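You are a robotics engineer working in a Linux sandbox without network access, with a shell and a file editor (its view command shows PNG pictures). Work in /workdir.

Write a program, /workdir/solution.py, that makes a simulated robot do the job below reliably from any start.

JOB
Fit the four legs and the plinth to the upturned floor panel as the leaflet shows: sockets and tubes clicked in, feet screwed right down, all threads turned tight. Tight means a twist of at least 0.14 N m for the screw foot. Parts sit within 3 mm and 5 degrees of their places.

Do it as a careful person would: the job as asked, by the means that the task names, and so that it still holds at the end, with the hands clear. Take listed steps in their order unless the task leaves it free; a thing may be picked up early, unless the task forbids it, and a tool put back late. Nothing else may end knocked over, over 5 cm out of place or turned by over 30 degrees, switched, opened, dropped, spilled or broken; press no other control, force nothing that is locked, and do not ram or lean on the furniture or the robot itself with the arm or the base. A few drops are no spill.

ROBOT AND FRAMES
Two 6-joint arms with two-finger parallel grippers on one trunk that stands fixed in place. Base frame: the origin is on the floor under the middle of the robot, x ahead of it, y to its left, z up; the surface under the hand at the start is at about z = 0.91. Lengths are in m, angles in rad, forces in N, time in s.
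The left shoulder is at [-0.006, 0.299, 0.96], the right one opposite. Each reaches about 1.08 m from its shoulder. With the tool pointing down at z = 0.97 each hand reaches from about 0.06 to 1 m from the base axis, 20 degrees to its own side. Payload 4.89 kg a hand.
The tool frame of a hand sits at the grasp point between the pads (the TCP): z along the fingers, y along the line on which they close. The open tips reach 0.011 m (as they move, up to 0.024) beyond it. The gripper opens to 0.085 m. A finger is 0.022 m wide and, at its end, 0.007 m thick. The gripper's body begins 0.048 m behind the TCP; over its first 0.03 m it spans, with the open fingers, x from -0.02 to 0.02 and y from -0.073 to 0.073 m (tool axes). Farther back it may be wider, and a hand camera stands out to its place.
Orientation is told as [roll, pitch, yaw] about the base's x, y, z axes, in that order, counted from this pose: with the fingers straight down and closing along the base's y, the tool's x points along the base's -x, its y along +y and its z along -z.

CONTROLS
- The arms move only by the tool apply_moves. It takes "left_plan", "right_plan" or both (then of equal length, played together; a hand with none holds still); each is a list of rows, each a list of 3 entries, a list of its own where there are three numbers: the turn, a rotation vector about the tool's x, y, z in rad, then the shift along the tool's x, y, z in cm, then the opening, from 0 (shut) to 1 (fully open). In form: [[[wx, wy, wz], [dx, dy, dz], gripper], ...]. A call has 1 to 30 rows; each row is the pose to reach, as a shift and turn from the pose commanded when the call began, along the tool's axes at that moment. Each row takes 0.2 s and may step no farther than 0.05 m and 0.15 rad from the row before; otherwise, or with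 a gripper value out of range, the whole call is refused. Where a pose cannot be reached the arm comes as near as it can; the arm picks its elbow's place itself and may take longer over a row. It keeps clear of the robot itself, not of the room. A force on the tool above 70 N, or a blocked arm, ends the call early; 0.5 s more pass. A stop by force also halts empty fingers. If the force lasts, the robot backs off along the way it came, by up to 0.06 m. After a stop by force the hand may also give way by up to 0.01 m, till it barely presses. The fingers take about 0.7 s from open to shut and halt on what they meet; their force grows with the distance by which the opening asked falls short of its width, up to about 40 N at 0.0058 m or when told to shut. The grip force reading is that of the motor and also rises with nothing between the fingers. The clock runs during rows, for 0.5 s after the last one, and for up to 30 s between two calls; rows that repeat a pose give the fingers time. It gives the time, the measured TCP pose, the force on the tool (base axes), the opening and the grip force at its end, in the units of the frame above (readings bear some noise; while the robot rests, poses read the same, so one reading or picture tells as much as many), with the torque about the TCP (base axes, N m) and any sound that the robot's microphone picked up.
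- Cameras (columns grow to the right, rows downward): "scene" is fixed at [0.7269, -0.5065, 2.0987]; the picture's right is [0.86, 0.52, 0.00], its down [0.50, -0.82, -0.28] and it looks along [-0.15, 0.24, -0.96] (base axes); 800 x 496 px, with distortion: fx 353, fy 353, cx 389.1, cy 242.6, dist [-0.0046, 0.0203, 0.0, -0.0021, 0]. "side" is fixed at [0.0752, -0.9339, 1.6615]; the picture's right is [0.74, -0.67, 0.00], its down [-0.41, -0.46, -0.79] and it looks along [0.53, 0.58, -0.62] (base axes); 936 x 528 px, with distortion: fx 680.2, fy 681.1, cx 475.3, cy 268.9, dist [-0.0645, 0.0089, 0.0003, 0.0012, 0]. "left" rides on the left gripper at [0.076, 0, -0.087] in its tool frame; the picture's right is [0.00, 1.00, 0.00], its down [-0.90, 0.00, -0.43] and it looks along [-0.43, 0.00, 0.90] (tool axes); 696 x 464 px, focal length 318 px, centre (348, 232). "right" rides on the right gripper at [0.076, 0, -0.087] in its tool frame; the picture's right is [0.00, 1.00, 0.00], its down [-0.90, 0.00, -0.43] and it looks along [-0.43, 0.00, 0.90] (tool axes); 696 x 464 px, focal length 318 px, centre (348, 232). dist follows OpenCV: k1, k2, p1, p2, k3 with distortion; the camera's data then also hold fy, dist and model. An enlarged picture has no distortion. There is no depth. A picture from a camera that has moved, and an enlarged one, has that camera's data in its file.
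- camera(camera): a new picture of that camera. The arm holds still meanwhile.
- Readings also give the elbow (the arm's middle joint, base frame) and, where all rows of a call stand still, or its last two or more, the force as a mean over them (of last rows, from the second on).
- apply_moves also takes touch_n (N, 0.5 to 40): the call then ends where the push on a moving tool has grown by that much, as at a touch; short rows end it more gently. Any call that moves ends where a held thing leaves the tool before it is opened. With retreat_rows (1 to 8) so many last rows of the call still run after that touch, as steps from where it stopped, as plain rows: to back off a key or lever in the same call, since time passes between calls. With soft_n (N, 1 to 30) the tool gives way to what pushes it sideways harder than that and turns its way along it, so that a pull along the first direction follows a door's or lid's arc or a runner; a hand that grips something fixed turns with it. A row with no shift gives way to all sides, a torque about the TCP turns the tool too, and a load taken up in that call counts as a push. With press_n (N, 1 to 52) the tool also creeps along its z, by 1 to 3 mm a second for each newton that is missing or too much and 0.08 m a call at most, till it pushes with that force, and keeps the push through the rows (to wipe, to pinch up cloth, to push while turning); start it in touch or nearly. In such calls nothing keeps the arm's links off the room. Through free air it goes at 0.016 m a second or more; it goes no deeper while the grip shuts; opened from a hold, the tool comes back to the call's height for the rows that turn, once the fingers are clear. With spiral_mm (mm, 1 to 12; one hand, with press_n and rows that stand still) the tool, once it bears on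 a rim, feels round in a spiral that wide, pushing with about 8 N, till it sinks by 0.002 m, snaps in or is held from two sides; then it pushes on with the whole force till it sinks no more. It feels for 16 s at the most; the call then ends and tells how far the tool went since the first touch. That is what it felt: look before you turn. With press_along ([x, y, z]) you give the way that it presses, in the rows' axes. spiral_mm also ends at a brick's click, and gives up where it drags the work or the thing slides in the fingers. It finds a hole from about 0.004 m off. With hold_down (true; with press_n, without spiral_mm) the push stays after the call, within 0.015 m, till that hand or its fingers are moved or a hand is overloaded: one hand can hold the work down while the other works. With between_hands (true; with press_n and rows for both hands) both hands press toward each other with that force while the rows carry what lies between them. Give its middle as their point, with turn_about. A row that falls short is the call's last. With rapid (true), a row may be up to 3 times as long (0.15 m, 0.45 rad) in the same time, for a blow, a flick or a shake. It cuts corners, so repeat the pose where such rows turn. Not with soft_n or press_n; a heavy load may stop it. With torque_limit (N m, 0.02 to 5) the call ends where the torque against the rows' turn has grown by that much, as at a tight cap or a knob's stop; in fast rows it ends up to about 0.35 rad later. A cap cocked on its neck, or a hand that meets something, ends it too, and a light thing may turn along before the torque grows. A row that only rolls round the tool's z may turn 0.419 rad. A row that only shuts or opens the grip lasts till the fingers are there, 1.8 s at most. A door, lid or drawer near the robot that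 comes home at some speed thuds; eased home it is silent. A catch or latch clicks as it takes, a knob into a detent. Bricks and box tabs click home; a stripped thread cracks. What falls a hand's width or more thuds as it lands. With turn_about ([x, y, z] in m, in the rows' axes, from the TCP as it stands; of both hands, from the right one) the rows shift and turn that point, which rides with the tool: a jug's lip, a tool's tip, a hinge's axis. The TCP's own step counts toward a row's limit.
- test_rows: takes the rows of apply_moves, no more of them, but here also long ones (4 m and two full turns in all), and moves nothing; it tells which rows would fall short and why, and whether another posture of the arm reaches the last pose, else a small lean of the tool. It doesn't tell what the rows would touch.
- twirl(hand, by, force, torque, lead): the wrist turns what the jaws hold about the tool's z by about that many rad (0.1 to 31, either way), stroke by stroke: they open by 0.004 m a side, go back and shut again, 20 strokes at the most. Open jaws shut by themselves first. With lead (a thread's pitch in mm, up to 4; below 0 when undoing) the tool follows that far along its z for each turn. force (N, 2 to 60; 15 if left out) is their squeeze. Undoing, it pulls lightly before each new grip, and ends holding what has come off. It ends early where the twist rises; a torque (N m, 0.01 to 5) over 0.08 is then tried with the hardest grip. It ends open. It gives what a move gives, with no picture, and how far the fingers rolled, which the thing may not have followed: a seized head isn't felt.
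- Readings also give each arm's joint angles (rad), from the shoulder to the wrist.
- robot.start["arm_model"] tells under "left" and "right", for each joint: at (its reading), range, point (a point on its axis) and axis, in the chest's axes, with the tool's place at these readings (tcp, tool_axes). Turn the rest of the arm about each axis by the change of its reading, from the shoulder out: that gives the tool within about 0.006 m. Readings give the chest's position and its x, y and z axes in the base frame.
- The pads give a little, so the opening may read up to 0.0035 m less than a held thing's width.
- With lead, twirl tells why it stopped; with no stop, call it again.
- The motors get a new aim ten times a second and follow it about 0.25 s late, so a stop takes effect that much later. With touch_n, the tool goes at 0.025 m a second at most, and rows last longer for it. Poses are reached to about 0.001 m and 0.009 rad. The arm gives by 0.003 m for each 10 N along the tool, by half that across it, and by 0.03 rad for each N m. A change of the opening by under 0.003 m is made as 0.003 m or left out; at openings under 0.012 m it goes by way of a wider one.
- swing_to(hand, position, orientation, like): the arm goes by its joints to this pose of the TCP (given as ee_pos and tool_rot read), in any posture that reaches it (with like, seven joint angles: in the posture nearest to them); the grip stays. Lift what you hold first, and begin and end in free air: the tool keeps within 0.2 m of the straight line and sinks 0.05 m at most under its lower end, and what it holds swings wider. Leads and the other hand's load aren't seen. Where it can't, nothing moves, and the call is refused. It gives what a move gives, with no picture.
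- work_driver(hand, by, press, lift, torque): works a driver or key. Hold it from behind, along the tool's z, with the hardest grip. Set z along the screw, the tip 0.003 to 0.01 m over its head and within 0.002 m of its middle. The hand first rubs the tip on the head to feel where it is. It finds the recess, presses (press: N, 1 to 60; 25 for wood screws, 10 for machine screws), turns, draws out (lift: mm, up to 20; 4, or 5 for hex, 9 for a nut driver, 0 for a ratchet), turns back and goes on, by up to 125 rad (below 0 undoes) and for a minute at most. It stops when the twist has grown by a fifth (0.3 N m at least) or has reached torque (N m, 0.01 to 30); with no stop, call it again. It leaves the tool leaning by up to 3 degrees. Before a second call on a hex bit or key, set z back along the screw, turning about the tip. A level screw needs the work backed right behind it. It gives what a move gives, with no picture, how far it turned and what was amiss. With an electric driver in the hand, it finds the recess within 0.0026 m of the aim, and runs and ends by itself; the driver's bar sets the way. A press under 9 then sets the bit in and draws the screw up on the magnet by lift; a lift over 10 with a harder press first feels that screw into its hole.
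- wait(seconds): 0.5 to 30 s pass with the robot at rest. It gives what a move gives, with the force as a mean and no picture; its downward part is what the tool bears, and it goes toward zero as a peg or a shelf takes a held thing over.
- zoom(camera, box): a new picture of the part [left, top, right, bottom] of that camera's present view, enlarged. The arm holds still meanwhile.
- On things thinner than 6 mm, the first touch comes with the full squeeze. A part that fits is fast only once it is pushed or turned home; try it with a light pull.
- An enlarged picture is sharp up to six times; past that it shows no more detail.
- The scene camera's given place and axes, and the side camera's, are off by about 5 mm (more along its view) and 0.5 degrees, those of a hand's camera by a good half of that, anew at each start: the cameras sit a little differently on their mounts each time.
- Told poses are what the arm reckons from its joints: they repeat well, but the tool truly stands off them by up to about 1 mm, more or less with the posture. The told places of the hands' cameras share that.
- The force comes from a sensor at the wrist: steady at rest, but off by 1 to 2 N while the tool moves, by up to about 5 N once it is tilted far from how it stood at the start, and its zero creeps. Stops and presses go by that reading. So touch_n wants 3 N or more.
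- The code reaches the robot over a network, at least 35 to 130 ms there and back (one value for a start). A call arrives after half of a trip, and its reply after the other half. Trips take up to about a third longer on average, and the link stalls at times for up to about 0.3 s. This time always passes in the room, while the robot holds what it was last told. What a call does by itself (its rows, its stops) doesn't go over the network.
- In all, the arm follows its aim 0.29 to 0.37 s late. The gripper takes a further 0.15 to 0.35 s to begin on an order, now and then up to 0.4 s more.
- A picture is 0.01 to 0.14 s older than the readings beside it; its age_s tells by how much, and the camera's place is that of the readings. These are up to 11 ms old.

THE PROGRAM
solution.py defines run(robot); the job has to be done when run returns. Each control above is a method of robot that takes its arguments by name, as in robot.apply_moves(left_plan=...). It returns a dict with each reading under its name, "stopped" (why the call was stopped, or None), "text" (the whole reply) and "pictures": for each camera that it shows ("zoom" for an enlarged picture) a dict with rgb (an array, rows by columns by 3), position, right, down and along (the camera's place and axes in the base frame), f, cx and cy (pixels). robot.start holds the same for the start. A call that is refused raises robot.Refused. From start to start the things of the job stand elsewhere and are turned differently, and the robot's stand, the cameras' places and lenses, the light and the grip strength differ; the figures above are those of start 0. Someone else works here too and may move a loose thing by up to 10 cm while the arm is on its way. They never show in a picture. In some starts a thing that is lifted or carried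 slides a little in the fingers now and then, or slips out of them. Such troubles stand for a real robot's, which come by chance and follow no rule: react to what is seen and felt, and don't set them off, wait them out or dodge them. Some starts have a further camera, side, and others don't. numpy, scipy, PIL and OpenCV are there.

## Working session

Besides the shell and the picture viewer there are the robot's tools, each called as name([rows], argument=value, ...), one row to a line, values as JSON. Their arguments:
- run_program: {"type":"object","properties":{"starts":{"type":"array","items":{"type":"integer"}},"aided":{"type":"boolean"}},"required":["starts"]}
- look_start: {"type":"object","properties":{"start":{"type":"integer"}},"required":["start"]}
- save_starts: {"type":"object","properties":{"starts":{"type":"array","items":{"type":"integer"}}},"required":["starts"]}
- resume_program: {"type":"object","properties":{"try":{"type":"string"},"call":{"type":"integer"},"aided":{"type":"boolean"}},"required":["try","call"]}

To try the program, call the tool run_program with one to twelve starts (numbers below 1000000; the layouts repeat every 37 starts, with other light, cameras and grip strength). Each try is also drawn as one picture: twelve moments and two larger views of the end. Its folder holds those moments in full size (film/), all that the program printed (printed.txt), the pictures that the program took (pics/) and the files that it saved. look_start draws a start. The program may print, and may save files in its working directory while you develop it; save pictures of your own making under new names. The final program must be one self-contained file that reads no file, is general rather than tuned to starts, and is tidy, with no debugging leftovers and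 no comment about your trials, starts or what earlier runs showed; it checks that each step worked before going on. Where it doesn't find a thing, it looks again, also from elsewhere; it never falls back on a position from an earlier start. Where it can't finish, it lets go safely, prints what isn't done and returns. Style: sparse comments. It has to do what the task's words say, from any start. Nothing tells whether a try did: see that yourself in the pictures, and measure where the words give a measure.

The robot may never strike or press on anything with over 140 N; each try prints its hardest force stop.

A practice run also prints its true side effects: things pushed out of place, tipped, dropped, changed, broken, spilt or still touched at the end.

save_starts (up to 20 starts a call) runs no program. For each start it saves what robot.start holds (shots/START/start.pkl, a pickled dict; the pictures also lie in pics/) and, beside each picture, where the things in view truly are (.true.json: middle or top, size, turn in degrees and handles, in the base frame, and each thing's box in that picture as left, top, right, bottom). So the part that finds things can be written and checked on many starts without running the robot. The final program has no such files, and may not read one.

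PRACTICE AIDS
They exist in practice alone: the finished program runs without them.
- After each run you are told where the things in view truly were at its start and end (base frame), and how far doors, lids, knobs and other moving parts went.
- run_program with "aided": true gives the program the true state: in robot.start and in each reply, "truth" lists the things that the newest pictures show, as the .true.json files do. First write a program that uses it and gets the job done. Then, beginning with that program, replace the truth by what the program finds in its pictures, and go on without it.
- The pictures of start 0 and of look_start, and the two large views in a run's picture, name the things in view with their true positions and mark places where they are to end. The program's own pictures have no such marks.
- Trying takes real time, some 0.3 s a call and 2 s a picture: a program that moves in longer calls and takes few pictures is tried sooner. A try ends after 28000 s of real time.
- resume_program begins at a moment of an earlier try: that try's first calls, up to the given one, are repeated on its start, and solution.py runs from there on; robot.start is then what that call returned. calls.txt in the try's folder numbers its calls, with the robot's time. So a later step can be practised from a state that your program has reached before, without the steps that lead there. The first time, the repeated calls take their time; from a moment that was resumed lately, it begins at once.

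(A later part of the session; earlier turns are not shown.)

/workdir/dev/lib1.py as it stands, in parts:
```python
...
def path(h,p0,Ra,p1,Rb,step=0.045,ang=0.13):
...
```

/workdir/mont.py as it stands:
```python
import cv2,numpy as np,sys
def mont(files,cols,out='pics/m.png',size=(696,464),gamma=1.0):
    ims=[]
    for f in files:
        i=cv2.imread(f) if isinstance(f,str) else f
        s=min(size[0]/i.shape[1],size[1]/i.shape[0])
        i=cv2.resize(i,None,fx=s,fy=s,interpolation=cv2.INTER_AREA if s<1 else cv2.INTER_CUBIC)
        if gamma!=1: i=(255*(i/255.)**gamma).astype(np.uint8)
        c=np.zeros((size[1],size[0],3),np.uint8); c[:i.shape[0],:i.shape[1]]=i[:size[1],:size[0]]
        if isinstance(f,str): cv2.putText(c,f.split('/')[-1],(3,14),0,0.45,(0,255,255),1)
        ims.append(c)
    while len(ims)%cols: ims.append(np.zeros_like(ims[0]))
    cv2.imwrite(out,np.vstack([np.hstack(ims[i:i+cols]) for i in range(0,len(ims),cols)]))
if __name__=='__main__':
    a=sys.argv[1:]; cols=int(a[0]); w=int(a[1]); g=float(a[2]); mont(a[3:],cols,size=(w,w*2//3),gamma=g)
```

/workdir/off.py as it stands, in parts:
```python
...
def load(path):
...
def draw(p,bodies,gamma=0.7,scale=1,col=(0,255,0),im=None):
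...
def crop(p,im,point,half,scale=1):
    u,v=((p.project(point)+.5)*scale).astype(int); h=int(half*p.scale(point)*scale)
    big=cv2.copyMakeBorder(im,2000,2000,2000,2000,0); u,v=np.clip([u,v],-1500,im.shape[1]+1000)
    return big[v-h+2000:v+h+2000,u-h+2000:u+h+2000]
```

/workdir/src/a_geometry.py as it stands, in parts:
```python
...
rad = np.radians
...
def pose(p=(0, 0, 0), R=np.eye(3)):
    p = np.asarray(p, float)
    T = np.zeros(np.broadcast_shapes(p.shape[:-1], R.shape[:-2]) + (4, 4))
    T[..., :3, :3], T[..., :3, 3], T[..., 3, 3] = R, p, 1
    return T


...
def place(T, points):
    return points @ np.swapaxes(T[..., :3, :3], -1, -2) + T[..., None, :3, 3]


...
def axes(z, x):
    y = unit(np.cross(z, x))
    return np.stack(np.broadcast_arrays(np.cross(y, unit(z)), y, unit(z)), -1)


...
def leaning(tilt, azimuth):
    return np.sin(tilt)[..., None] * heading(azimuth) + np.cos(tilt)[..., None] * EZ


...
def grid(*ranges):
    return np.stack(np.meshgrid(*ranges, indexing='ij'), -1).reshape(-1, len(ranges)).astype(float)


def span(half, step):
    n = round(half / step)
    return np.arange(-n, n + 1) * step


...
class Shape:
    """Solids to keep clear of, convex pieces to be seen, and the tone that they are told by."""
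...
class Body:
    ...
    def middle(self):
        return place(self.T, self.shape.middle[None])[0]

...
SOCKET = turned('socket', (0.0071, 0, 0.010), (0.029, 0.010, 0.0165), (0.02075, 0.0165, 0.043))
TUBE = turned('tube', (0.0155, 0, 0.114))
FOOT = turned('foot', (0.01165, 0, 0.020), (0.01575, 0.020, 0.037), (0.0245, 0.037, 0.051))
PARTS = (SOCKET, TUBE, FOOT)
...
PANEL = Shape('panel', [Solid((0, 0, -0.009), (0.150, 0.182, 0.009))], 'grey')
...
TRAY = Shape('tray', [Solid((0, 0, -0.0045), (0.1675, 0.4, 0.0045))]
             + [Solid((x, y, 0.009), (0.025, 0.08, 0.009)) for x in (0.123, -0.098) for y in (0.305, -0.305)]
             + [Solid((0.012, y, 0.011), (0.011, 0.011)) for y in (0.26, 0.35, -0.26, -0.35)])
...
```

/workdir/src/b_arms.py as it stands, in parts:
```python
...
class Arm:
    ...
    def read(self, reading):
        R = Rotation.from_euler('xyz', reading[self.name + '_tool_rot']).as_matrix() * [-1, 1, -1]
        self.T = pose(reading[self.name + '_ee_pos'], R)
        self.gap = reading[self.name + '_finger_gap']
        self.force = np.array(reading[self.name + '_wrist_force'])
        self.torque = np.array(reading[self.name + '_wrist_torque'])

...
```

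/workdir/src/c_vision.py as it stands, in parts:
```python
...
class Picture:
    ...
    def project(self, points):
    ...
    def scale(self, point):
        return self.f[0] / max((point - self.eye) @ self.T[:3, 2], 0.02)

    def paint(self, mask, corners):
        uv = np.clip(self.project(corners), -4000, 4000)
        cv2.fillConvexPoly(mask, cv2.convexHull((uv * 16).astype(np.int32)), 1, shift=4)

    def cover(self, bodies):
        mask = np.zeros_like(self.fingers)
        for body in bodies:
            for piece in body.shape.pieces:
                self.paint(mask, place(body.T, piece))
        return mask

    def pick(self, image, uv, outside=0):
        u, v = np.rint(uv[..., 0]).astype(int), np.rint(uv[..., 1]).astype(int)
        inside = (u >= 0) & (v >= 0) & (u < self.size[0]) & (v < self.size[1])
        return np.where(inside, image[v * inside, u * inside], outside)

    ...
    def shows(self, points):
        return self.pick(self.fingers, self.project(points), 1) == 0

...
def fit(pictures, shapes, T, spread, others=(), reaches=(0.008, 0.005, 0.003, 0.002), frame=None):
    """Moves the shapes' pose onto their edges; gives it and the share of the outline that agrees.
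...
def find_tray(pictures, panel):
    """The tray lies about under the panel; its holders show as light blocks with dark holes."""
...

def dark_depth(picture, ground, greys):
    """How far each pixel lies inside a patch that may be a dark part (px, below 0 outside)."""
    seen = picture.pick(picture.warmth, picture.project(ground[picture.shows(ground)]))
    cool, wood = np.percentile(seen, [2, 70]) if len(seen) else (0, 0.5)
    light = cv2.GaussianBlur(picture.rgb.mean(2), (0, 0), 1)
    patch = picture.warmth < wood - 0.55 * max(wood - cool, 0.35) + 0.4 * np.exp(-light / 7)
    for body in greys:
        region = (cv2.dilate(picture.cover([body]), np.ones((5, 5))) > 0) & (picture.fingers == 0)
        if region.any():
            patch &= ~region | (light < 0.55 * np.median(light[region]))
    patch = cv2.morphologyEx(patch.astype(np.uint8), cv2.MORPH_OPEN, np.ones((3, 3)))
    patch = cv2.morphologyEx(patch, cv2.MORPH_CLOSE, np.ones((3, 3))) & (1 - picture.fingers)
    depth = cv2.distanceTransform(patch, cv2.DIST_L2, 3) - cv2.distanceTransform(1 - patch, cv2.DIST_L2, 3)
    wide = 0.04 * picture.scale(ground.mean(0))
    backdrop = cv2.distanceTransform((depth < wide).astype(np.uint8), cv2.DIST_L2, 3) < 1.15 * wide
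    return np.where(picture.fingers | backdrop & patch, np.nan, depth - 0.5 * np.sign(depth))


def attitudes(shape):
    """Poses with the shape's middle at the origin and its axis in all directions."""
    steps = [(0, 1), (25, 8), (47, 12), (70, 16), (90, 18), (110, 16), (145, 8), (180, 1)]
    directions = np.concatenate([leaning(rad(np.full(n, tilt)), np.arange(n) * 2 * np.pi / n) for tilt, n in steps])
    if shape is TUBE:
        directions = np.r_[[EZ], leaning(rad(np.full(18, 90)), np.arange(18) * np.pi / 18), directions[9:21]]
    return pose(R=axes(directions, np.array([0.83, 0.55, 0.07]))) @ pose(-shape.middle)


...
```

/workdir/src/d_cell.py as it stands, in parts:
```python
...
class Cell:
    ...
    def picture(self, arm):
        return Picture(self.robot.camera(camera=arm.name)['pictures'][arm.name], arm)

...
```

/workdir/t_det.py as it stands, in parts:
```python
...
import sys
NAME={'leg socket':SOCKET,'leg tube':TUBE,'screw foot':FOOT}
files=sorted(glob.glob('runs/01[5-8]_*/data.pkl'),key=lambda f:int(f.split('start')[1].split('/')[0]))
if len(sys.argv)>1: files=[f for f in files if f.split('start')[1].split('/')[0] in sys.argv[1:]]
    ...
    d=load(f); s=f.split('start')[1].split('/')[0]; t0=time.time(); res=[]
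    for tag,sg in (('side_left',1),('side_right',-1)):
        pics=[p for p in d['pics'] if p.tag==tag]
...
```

View /workdir/pics/m.png

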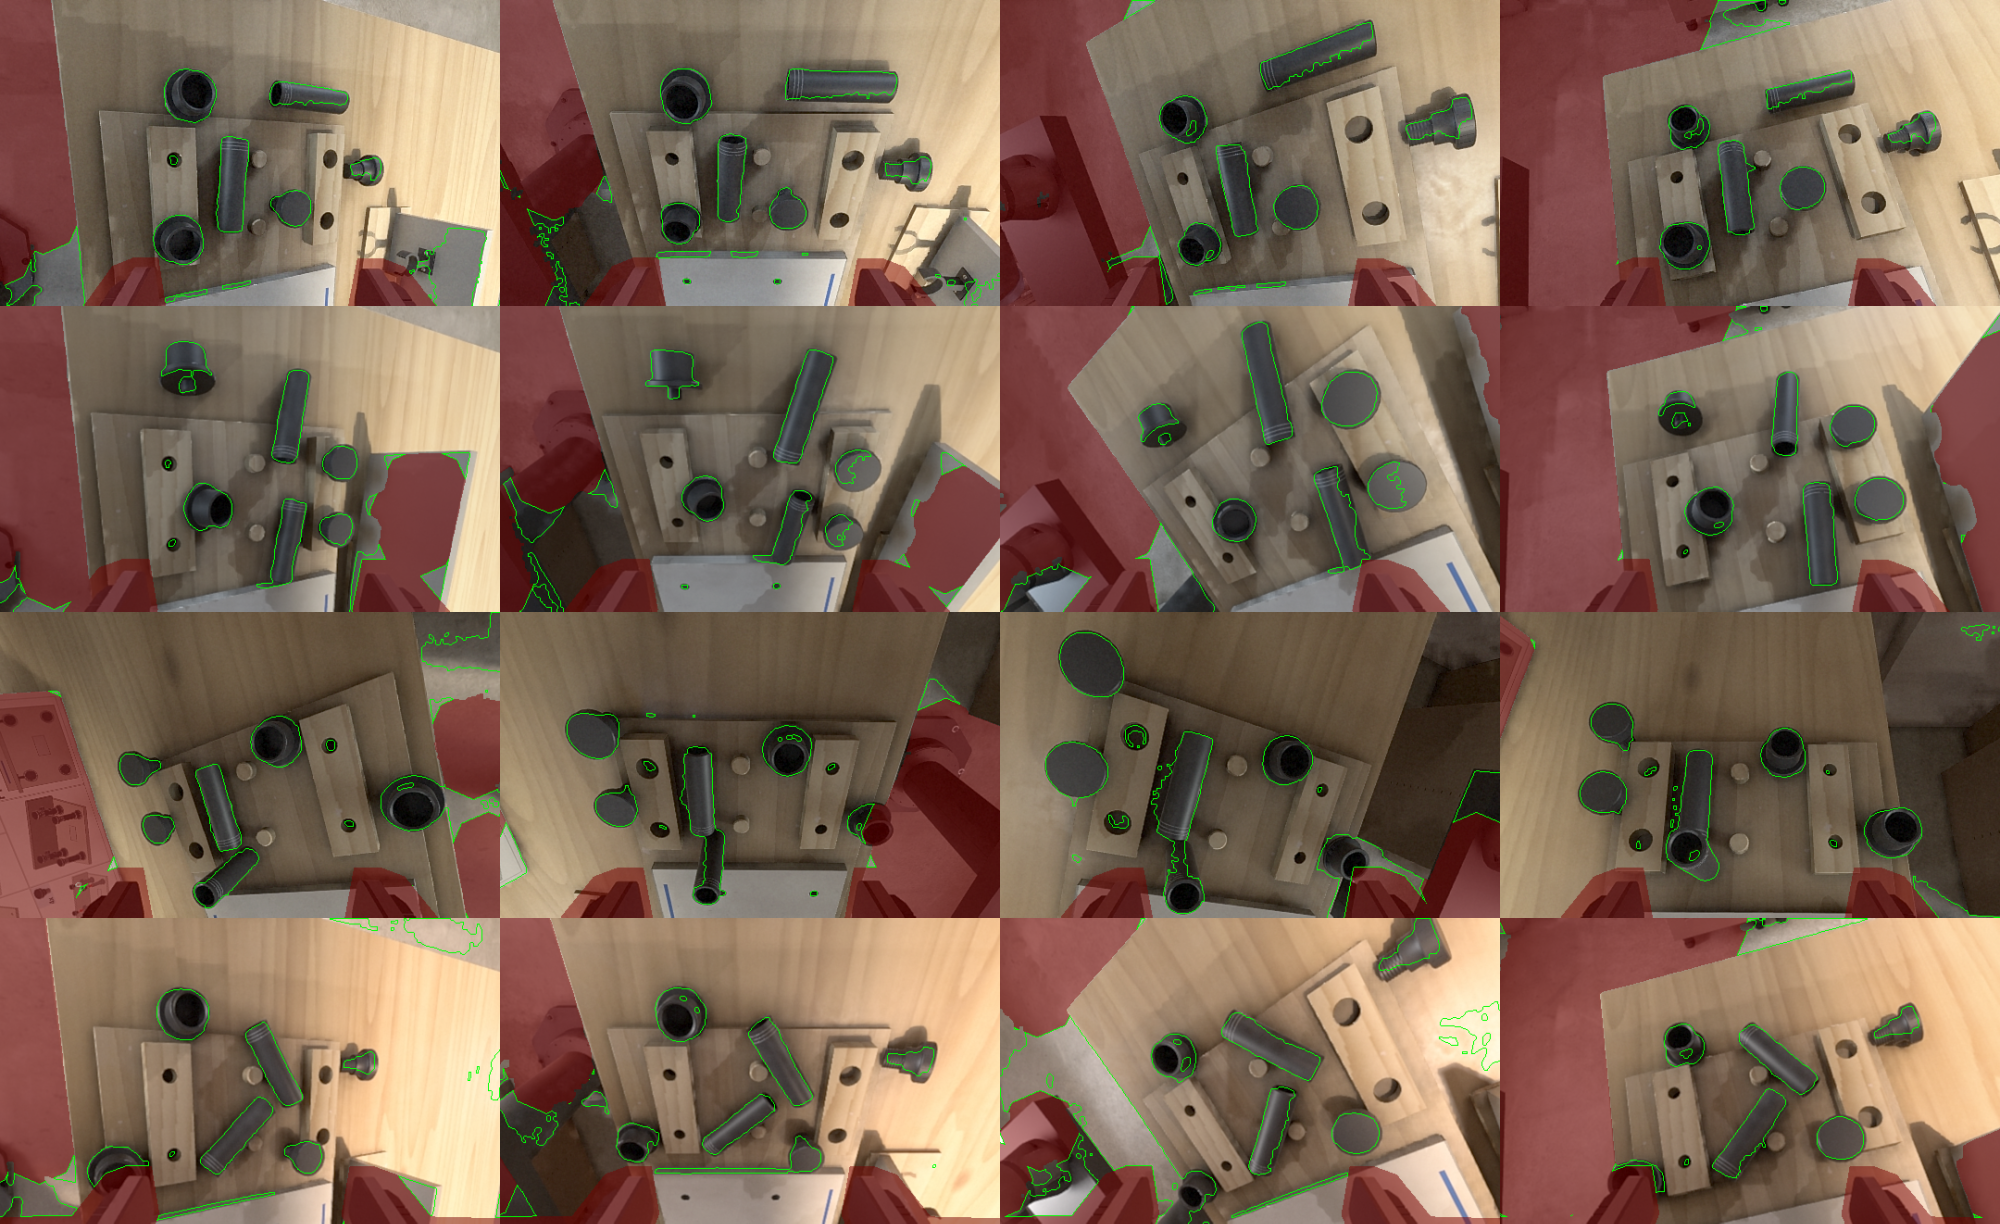

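```bash
cd /workdir && cat > t_lab.py <<'EOF'
from off import *
import sys,os
NAME={'leg socket':SOCKET,'leg tube':TUBE,'screw foot':FOOT}
files=sorted(glob.glob('runs/01[5-8]_*/data.pkl'),key=lambda f:int(f.split('start')[1].split('/')[0]))[int(sys.argv[1])::2]
for f in files:
    if os.path.exists(f.replace('data','lab')): continue
    d=load(f); s=f.split('start')[1].split('/')[0]; lab=[]; msg=[]
    for t in d['truth']:
        if t['name'] not in NAME: continue
        sh=NAME[t['name']]; pics=[p for p in d['pics'] if p.tag==('side_left' if t['centre'][1]>d['panel'][1,3] else 'side_right')]
        best=[]
        for az in (np.arange(24)*np.pi/12 if 3<t['tilt']<177 else [0.]):
            T=pose(t['centre'],axes(leaning(np.array(rad(t['tilt'])),np.array(az)),np.array([.83,.55,.07])))@pose(-sh.middle)
            fr=pose(t['centre'])
            T,a=fit(pics,[sh],T,[.0007,.0007,.0005,1e-4,1e-4,.15],(),(0.004,0.002,0.002),fr); best.append((a,T))
        a,T=max(best,key=lambda b:b[0]); lab.append((sh.name,T,a))
        if a<.55: msg.append((sh.name,t['tilt'],round(a,2)))
    pickle.dump(lab,open(f.replace('data','lab'),'wb')); print(s,msg,flush=True)
EOF
python3 t_lab.py 0 > /tmp/a.txt & python3 t_lab.py 1 > /tmp/b.txt; wait; cat /tmp/a.txt /tmp/b.txt | sed 's/np.float64//g'
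cat >> off.py <<'EOF'
SH={s.name:s for s in PARTS}
def labels(f): return [Body(SH[n],T) for n,T,a in pickle.load(open(f.replace('data','lab'),'rb'))]
def start_of(f): return int(f.split('start')[1].split('/')[0])
FILES=sorted(glob.glob('/workdir/runs/01[5-8]_*/data.pkl'),key=start_of)
EOF
cat > t_tmp.py <<'EOF'
from off import *
ims=[]
for f in FILES[:16:3]:
    d=load(f)
    for b in labels(f)[::2]:
        pics=[p for p in d['pics'] if p.tag==('side_left' if b.middle[1]>d['panel'][1,3] else 'side_right')]
        p=pics[len(ims)%4]; ims.append(crop(p,draw(p,[b],scale=3),b.middle,.062 if b.shape is TUBE else .045,3))
mont(ims,9,size=(220,220))
EOF
python3 t_tmp.py
```

```text
0 []
2 [('socket', 28, (0.49)), ('tube', 90, (0.5))]
4 []
6 [('tube', 90, (0.45))]
8 [('socket', 35, (0.49)), ('tube', 90, (0.44))]
10 [('socket', 0, (0.52)), ('tube', 90, (0.48))]
17 []
25 []
1 []
3 [('socket', 34, (0.52)), ('tube', 90, (0.41)), ('tube', 90, (0.35)), ('foot', 0, (0.54))]
5 [('tube', 90, (0.42))]
7 []
9 [('tube', 90, (0.5))]
11 []
23 []
29 [('tube', 90, (0.54))]
```

View /workdir/pics/m.png

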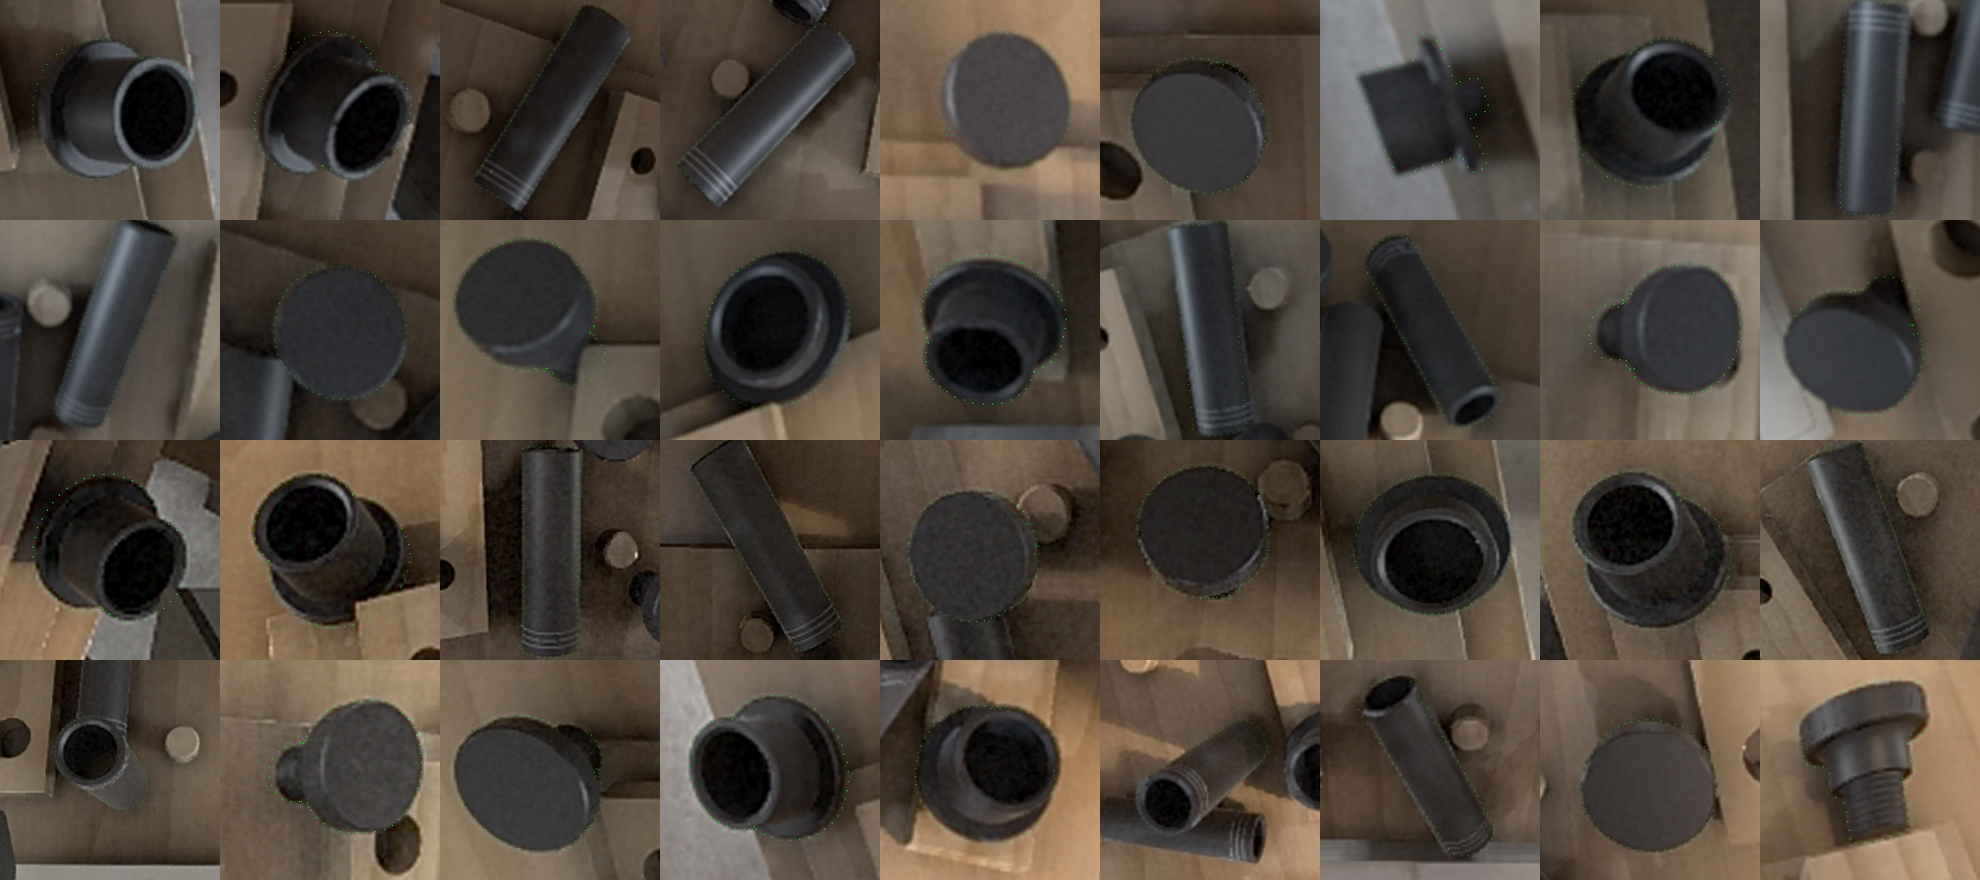

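```bash
cd /workdir && cat > t_pix.py <<'EOF'
from off import *
from scipy.optimize import minimize
rng=np.random.default_rng(0); X=[];Y=[];G=[]
def feats(p,ground):
    uv=p.project(ground[p.shows(ground)]); sm=cv2.GaussianBlur(p.rgb,(0,0),1.0)
    w=p.pick(p.warmth,uv); woody=(w>np.percentile(w,45))&(w<np.percentile(w,90))
    wood=np.median(np.stack([p.pick(sm[...,k],uv)[woody] for k in range(3)],1),0)
    F=[]
    bal=sm/wood
    k=int(0.075*p.scale(ground.mean(0)))|1; ker=np.ones((k,k),np.uint8)
    for c in (0.05,0.15):
        L=np.log(bal+c*np.array([.75,1,1.3])); F+=[L[...,0]-L[...,2],L[...,1]-(L[...,0]+L[...,2])/2]
    light=np.log(bal.mean(2)+.05); F.append(light)
    F.append(light-cv2.morphologyEx(light,cv2.MORPH_CLOSE,ker))
    F.append(F[0]-cv2.morphologyEx(cv2.GaussianBlur(F[0],(0,0),2),cv2.MORPH_CLOSE,ker))
    F.append(light-cv2.blur(light,(2*k,2*k))); F.append(F[0]-cv2.blur(F[0],(2*k,2*k)))
    F.append(np.minimum(light+1,0))
    return np.stack(F,-1)
for f in FILES:
    d=load(f); lab=labels(f)
    for p in d['pics']:
        if not p.tag.startswith('side'): continue
        sg=1 if 'left' in p.tag else -1
        ground=d['panel'][:3,3]+[0,.38*sg,-.017]+grid(span(.28,.01),span(.21,.01),[0])
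        F=feats(p,ground); mine=[b for b in lab if (b.middle[1]-d['panel'][1,3])*sg>0]
        cov=p.cover(mine); dt=cv2.distanceTransform(cov,2,3)-cv2.distanceTransform(1-cov,2,3)
        tray=np.zeros_like(cov); p.paint(tray,d['panel'][:3,3]+[0,0,-.02]+grid([-.17,.25],[.18*sg,.46*sg],[0]))
        ok=(p.fingers==0)&(cv2.dilate(p.cover([Body(PANEL,d['panel'])]),np.ones((7,7)))==0)
        for m,y,n in ((ok&(dt>2.5),1,500),(ok&(dt<-2.5)&(dt>-12)&(tray>0),0,400),(ok&(dt<-12)&(tray>0),0,200)):
            v=F[m]; v=v[rng.integers(len(v),size=n)]; X.append(v); Y+=[y]*n; G+=[start_of(f)]*n
X=np.concatenate(X).astype(float); Y=np.array(Y); np.savez('/tmp/pix.npz',X=X,Y=Y)
EOF
python3 t_pix.py; cat > t_tmp.py <<'EOF'
import numpy as np
from scipy.optimize import minimize
d=np.load('/tmp/pix.npz'); X,Y=d['X'],d['Y']; s=2*Y-1
for cols in ([0],[2],[0,4],[0,5],[0,1,4],[0,1,5],[0,4,5],[0,1,4,5],[0,1,4,5,6],[0,1,4,5,9],[0,1,7,8],[0,1,4,7,8],list(range(10))):
    A=np.c_[X[:,cols],np.ones(len(X))]
    def f(w):
        z=s*(A@w); e=1/(1+np.exp(np.clip(z,-30,30))); l=np.logaddexp(0,-z); r=np.log1p(l/1.5)*1.5
        return r.mean(), -(A*(s*e/(1+l/1.5))[:,None]).mean(0)
    w=minimize(f,np.zeros(A.shape[1]),jac=True).x; z=A@w
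    print(cols,'miss %.3f false %.3f'%((z[Y==1]<0).mean(),(z[Y==0]>0).mean()),w.round(2))
EOF
python3 t_tmp.py
```

```text
[0] miss 0.062 false 0.035 [-31.89  -8.39]
[2] miss 0.046 false 0.029 [-40.53 -12.4 ]
[0, 4] miss 0.039 false 0.019 [-32.9   -4.78 -11.08]
[0, 5] miss 0.029 false 0.023 [-33.27  -6.93 -13.36]
[0, 1, 4] miss 0.038 false 0.019 [-31.12 -19.52  -4.42 -11.09]
[0, 1, 5] miss 0.028 false 0.022 [-30.89 -24.38  -6.4  -13.25]
[0, 4, 5] miss 0.029 false 0.021 [-33.04  -1.67  -5.04 -12.93]
[0, 1, 4, 5] miss 0.029 false 0.021 [-31.42 -16.05  -1.43  -4.94 -12.86]
[0, 1, 4, 5, 6] miss 0.023 false 0.017 [-18.12  -1.96  -0.91  -5.44 -19.21 -13.72]
[0, 1, 4, 5, 9] miss 0.029 false 0.019 [-31.44 -17.67  -2.59  -5.68   5.57 -13.64]
[0, 1, 7, 8] miss 0.016 false 0.012 [ -7.61  -1.06  -7.58 -32.26  -7.24]
[0, 1, 4, 7, 8] miss 0.016 false 0.012 [ -7.32  -0.81  -0.77  -6.74 -32.84  -7.35]
[0, 1, 2, 3, 4, 5, 6, 7, 8, 9] miss 0.015 false 0.012 [ -5.11  -0.21  -1.21  -1.34  -0.93  -2.68  -5.4   -5.54 -29.29   4.22
  -9.37]
```

```bash
cd /workdir && python3 - <<'EOF'
s=open('t_pix.py').read()
a=s.index("    uv=p.project"); b=s.index("for f in FILES")
s=s[:a]+'''    sm=cv2.GaussianBlur(p.rgb,(0,0),1.0); F=[]; sc=p.scale(ground.mean(0)); free=(p.fingers==0).astype(np.float32)
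    def rel(a,size):
        k=int(size*sc)|1; return a-cv2.blur(a*free,(k,k))/(cv2.blur(free,(k,k))+1e-3)
    light=np.log(sm.mean(2)+5)
    for size in (.1,.15,.22): F+=[rel(light,size),rel(p.warmth,size)]
    tint=np.median(p.rgb[free>0],0); tint=tint/tint.mean()*[.8,1,1.25]
    for c in (6,14):
        L=np.log(sm+c*tint); F.append(rel(L[...,0]-L[...,2],.15))
    f=light+4.5*p.warmth; small=np.clip((f[::4,::4]-1)*30,0,255).astype(np.uint8)
    F.append(f-1-cv2.resize(cv2.medianBlur(small,int(.15*sc/4)|1),f.shape[::-1])/30.)
    return np.stack(F,-1)
'''+s[b:]
open('t_pix.py','w').write(s)
s=open('t_tmp.py').read()
s=s.replace(s[s.index("for cols in"):s.index("    A=np.c_")],"for cols in ([0,1],[2,3],[4,5],[2,6],[2,7],[8],[2,8],[2,3,8]):\n")
open('t_tmp.py','w').write(s)
EOF
python3 t_pix.py; python3 t_tmp.py
```

```text
[0, 1] miss 0.018 false 0.014 [ -7.99 -50.49  -5.14]
[2, 3] miss 0.015 false 0.013 [ -7.27 -44.82  -6.32]
[4, 5] miss 0.020 false 0.015 [ -6.4  -40.83  -6.46]
[2, 6] miss 0.017 false 0.013 [ -6.29 -43.34  -6.11]
[2, 7] miss 0.019 false 0.016 [ -3.31 -51.74  -6.12]
[8] miss 0.023 false 0.019 [-8.12 -8.21]
[2, 8] miss 0.024 false 0.016 [ 2.63 -9.15 -8.07]
[2, 3, 8] miss 0.015 false 0.013 [ -6.88 -43.36  -0.35  -6.4 ]
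```

```bash
cd /workdir && python3 - <<'EOF'
s=open('src/c_vision.py').read()
a=s.index("def dark_depth("); b=s.index("def attitudes(")
s=s[:a]+'''def inward(mask):
    return cv2.distanceTransform(mask.astype(np.uint8), cv2.DIST_L2, 3)


def dark_depth(picture, ground, greys):
    """How far each pixel lies inside a patch that may be a part (px, below 0 outside, nan if unknown)."""
    scale, free = picture.scale(ground.mean(0)), picture.fingers == 0
    seen = picture.pick(picture.warmth, picture.project(ground[picture.shows(ground)]))
    cool = free & (picture.warmth < (np.percentile(seen, 80) if len(seen) else 0.5) - 0.25)
    backdrop = cool & (inward(inward(cool) < 0.04 * scale) < 0.046 * scale)
    light = np.log(cv2.GaussianBlur(picture.rgb.mean(2), (0, 0), 1) + 5)
    regions = [free & (inward(picture.cover([body]) == 0) < 2.5) for body in greys]
    grey = np.any(regions, 0)
    wood, tone, size = (free & ~backdrop & ~grey).astype(np.float32), light + 6 * picture.warmth, (int(0.15 * scale) | 1,) * 2
    patch = tone < cv2.blur(tone * wood, size) / (cv2.blur(wood, size) + 1e-6) - 0.9
    for region in regions:
        if region.any():
            patch[region] = light[region] < np.median(light[region]) - 0.55
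    patch = cv2.morphologyEx((patch & free).astype(np.uint8), cv2.MORPH_OPEN, np.ones((3, 3)))
    patch = cv2.morphologyEx(patch, cv2.MORPH_CLOSE, np.ones((5, 5)))
    depth = inward(patch) - inward(patch == 0)
    return np.where(free & (grey | ~backdrop), depth - 0.5 * np.sign(depth), np.nan)


'''+s[b:]
open('src/c_vision.py','w').write(s)
EOF
cat > t_tmp.py <<'EOF'
from off import *
import sys
ims=[]
for s,tag in ((1,'side_left'),(25,'side_left'),(17,'side_right'),(10,'side_left')):
    d=load(glob.glob(f'runs/01[56]_start{s}/data.pkl')[0]); sg=1 if 'left' in tag else -1
    for p in [p for p in d['pics'] if p.tag==tag]:
        ground=d['panel'][:3,3]+[0,.38*sg,-.017]+grid(span(.28,.01),span(.21,.01),[0])
        D=dark_depth(p,ground,[Body(PANEL,d['panel'])])
        im=draw(p,[]); c,_=cv2.findContours((D>0).astype(np.uint8),1,1); cv2.drawContours(im,c,-1,(0,255,0),1); im[np.isnan(D)]//=np.uint8(2); im[np.isnan(D),2]+=60
        ims.append(im[:330,80:620])
mont(ims[:16],4,size=(400,245))
EOF
python3 t_tmp.py; cat > det.sh <<'EOF'
python3 t_det.py 0 1 2 3 4 5 6 7 > /tmp/a.txt & python3 t_det.py 8 9 10 11 17 23 25 29 > /tmp/b.txt; wait; cat /tmp/a.txt /tmp/b.txt | sed 's/np.float64//g; s/leg //g; s/screw //g'
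EOF
bash det.sh
```

```text
0 13s err [2.8 2.1] minscore 1.17 extra [('tube', [0.77, 0.53, 0.92], (1.31)), ('socket', [0.83, -0.34, 0.98], (0.6)), ('tube', [0.8, -0.42, 0.94], (0.49)), ('socket', [0.79, -0.37, 0.98], (0.7)), ('socket', [0.38, -0.57, 0.93], (0.59))]
1 8s err [2.6 4.1] minscore 1.41 extra [('foot', [0.83, 0.58, 0.93], (0.74)), ('foot', [0.6, 0.29, 0.93], (0.52)), ('socket', [0.62, 0.35, 0.93], (0.48)), ('tube', [0.93, -0.32, 0.95], (0.56))] tube[0.612, 0.318, 0.935] tilt90 -> foot e28.2 tilt92 sc0.52
2 7s err [2.8 3.6] minscore 1.34 extra [] socket[0.59, -0.286, 0.941] tilt28 -> socket e5.2 tilt30 sc1.35
3 9s err [2.4 4.3] minscore 1.36 extra [('tube', [0.83, 0.28, 0.99], (0.79)), ('foot', [0.7, -0.27, 0.94], (0.7)), ('socket', [0.71, -0.33, 0.94], (0.54))] socket[0.472, 0.348, 0.938] tilt47 -> socket e2.5 tilt56 sc1.16 socket[0.483, 0.242, 0.94] tilt34 -> socket e5.2 tilt23 sc0.95 socket[0.486, -0.344, 0.94] tilt0 -> socket e1.7 tilt14 sc1.56 tube[0.615, 0.297, 0.935] tilt90 -> tube e5.3 tilt97 sc1.17 tube[0.705, -0.301, 0.935] tilt90 -> socket e31.0 tilt117 sc0.54
4 7s err [2.8 4.4] minscore 1.49 extra [] socket[0.421, 0.222, 0.938] tilt47 -> socket e3.2 tilt56 sc1.08 socket[0.423, -0.444, 0.94] tilt0 -> socket e2.5 tilt10 sc1.30
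5 9s err [1.6 2.3] minscore 1.58 extra [('tube', [0.94, 0.03, 0.97], (0.61)), ('tube', [0.93, -0.34, 0.98], (0.45)), ('tube', [0.94, -0.47, 0.93], (0.47))] tube[0.683, -0.409, 0.935] tilt90 -> tube e19.9 tilt96 sc1.07 foot[0.766, -0.408, 0.945] tilt0 -> foot e6.4 tilt21 sc1.48
6 8s err [3.3 5.9] minscore 1.36 extra [('tube', [0.91, 0.2, 0.98], (0.9)), ('tube', [0.43, 0.24, 0.92], (0.67)), ('tube', [0.62, 0.3, 1.0], (0.5))] socket[0.542, 0.26, 0.947] tilt0 -> socket e4.0 tilt3 sc1.64 tube[0.62, 0.26, 0.976] tilt0 -> tube e40.8 tilt44 sc0.50 foot[0.73, -0.414, 0.935] tilt0 -> foot e3.0 tilt7 sc1.41
7 6s err [3.1 2.5] minscore 1.38 extra [] tube[0.602, -0.45, 0.976] tilt0 -> foot e17.3 tilt103 sc0.38 foot[0.711, 0.16, 0.945] tilt0 -> foot e5.4 tilt19 sc1.31
8 9s err [3.1 1.9] minscore 0.98 extra [('tube', [0.95, 0.17, 0.93], (1.0)), ('foot', [0.95, -0.31, 0.92], (0.45)), ('socket', [0.93, -0.31, 0.97], (0.49))] socket[0.483, -0.252, 0.94] tilt35 -> socket e6.9 tilt22 sc0.86
9 8s err [2.1 4.7] minscore 1.38 extra [('tube', [0.92, 0.13, 0.97], (0.9)), ('socket', [0.92, 0.07, 0.95], (0.53)), ('socket', [0.43, -0.67, 0.97], (0.42))] tube[0.605, 0.166, 0.935] tilt90 -> tube e5.7 tilt98 sc1.24
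10 7s err [2.8 3.4] minscore 1.22 extra [] tube[0.675, 0.273, 0.935] tilt90 -> tube e17.3 tilt90 sc1.20 foot[0.854, -0.309, 0.944] tilt0 -> foot e4.2 tilt5 sc1.33 foot[0.88, 0.365, 0.929] tilt71 -> tube e150.1 tilt89 sc1.69
11 8s err [2.4 2.8] minscore 1.42 extra [('tube', [1.06, 0.14, 0.98], (1.06)), ('tube', [1.05, -0.23, 0.98], (0.56))] socket[0.637, -0.42, 0.94] tilt0 -> socket e3.6 tilt11 sc1.47 socket[0.654, -0.315, 0.941] tilt25 -> socket e2.4 tilt33 sc1.59 foot[0.916, -0.313, 0.945] tilt0 -> foot e8.4 tilt22 sc1.56
17 5s err [4.  3.1] minscore 1.18 extra [] socket[0.571, 0.195, 0.938] tilt46 -> socket e2.0 tilt58 sc1.04 tube[0.712, 0.272, 0.935] tilt90 -> tube e4.4 tilt84 sc1.17 tube[0.784, -0.299, 0.976] tilt0 -> tube e94.4 tilt90 sc1.18
23 10s err [2.2 4.3] minscore 1.27 extra [('tube', [0.55, -0.73, 0.95], (0.5)), ('tube', [1.02, -0.34, 0.98], (0.55)), ('tube', [1.0, -0.43, 0.99], (0.56)), ('tube', [0.95, -0.49, 0.95], (0.5))]
25 7s err [2.4 5.8] minscore 1.55 extra [('tube', [0.91, 0.35, 0.99], (0.72))] foot[0.797, 0.343, 0.945] tilt0 -> foot e8.7 tilt24 sc1.44 foot[0.798, 0.253, 0.945] tilt0 -> foot e7.7 tilt22 sc1.42 foot[0.802, -0.267, 0.945] tilt0 -> foot e9.1 tilt24 sc1.30
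29 8s err [2.6 1.8] minscore 1.27 extra [('tube', [0.79, 0.55, 0.96], (0.53)), ('foot', [0.81, 0.58, 0.93], (0.46)), ('tube', [0.44, -0.59, 0.94], (0.78)), ('socket', [0.42, -0.25, 0.93], (0.47))]
```

View /workdir/pics/m.png

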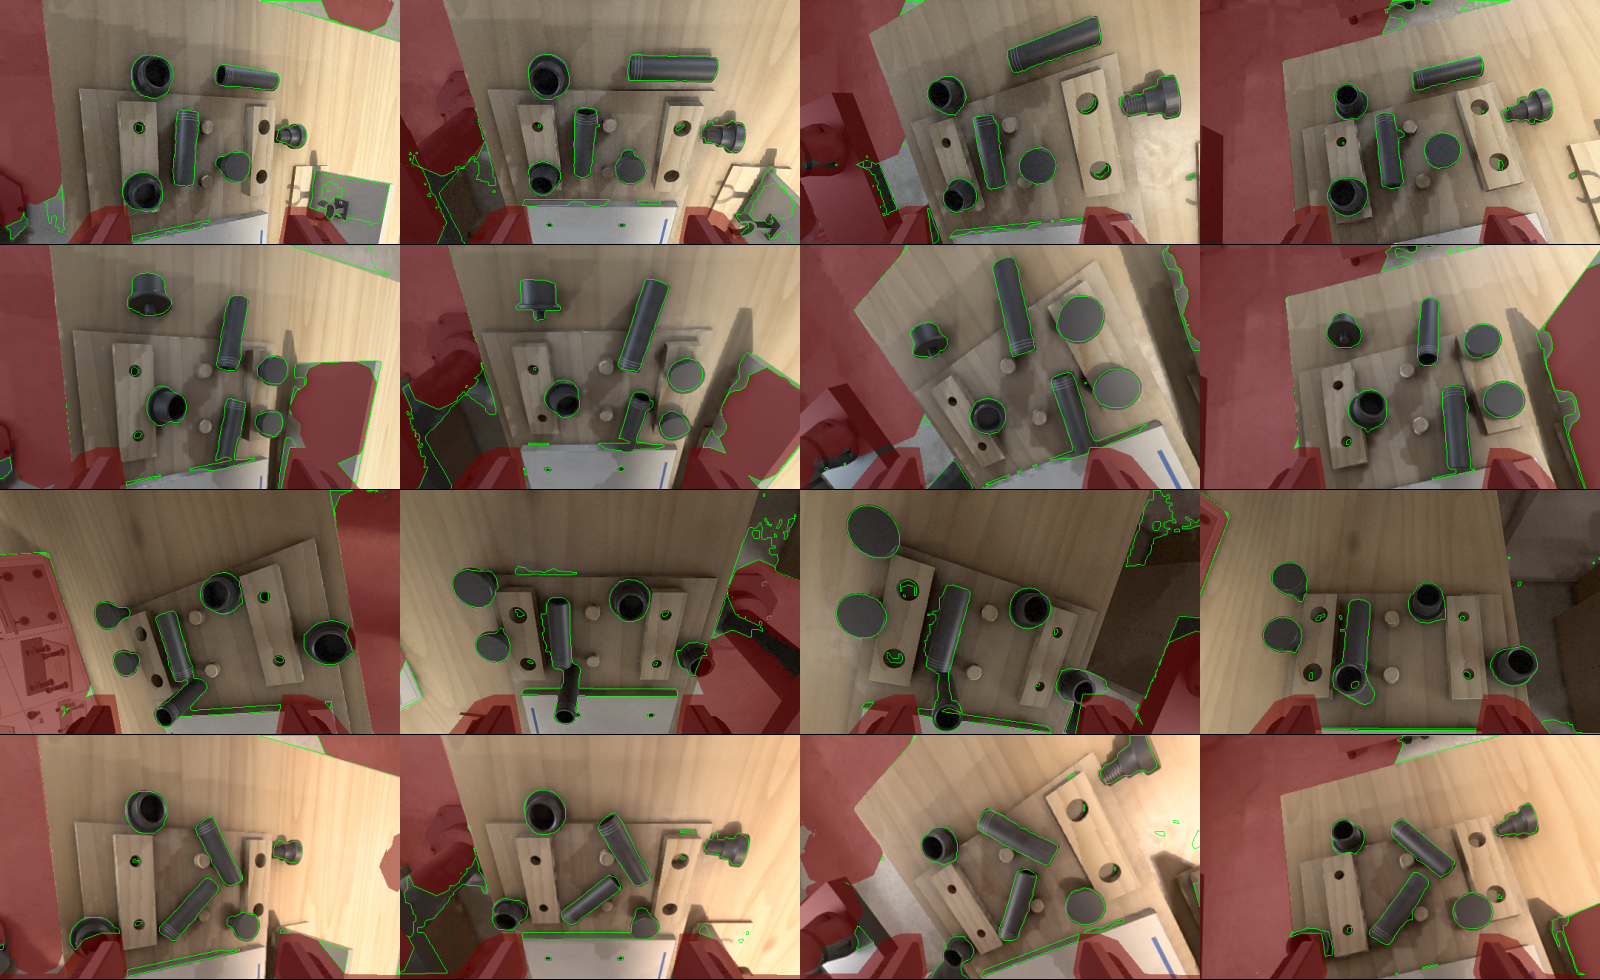

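```bash
cd /workdir && cat > t_tmp.py <<'EOF'
from off import *
ims=[]
for f in FILES:
    d=load(f); t0=time.time()
    T=find_tray([p for p in d['pics'] if p.tag.startswith('side')],d['panel'])
    t=[t for t in d['truth'] if t['name']=='leg parts board'][0]; l=[t for t in d['truth'] if t['name']=='leg leaflet']
    L=d['leaflet']; lm=place(L,np.array([[0,0,.145]]))[0]
    print(start_of(f),((T[:3,3]-t['centre'])[:2]*1e3).round(1),round(np.degrees(np.arctan2(T[1,0],T[0,0]))-t['yaw']-90,1),'%.1fs'%(time.time()-t0),'leaf',(lm-l[0]['centre']).round(3) if l else None,round(np.degrees(np.arctan2(L[1,0],L[0,0]))-l[0]['yaw']-90) if l else None)
    if len(ims)<4:
        p=[p for p in d['pics'] if p.tag.startswith('side')][len(ims)*2]; ims.append(draw(p,[Body(Shape('s',[s]),T) for s in TRAY.solids],scale=2)[:700,150:1250])
mont(ims,2,size=(1000,636))
EOF
python3 t_tmp.py
```

```text
0 [-0.3  0.4] -0.1 0.2s leaf [-0.011  0.002 -0.001] -2
1 [0.2 0.2] 0.0 0.2s leaf [-0.033  0.003 -0.001] -3
2 [-0.9  0.4] 0.0 0.2s leaf None None
3 [-1.2 -0.6] 0.0 0.2s leaf [-0.031  0.021 -0.001] 0
4 [-0.6 -0.5] 0.1 0.2s leaf [-0.04   0.011 -0.001] 0
5 [-0.4  0.4] 0.0 0.2s leaf [-0.031  0.024 -0.001] -4
6 [ 0.4 -0.2] 0.0 0.2s leaf [ 0.004 -0.009 -0.001] -4
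7 [-1.   0.4] 0.0 0.2s leaf [-0.023  0.008 -0.001] -1
8 [-0.9  0.2] 0.0 0.2s leaf [-0.018  0.002 -0.001] -2
9 [-0.1 -0.3] 0.0 0.2s leaf [-0.023  0.01  -0.001] -2
10 [0.5 0.3] 0.0 0.2s leaf [-0.012  0.012 -0.001] 0
11 [0.2 0.5] 0.0 0.2s leaf [-0.03   0.009 -0.001] -2
17 [-0.2 -0.6] 0.0 0.2s leaf [-0.027  0.    -0.001] -1
23 [0.2 0.1] 0.0 0.2s leaf [-0.021  0.001 -0.001] -1
25 [0.9 1. ] 0.9 0.2s leaf [-0.029  0.004 -0.001] 0
29 [0.2 0. ] 0.0 0.2s leaf [-0.027 -0.003 -0.001] -3
```

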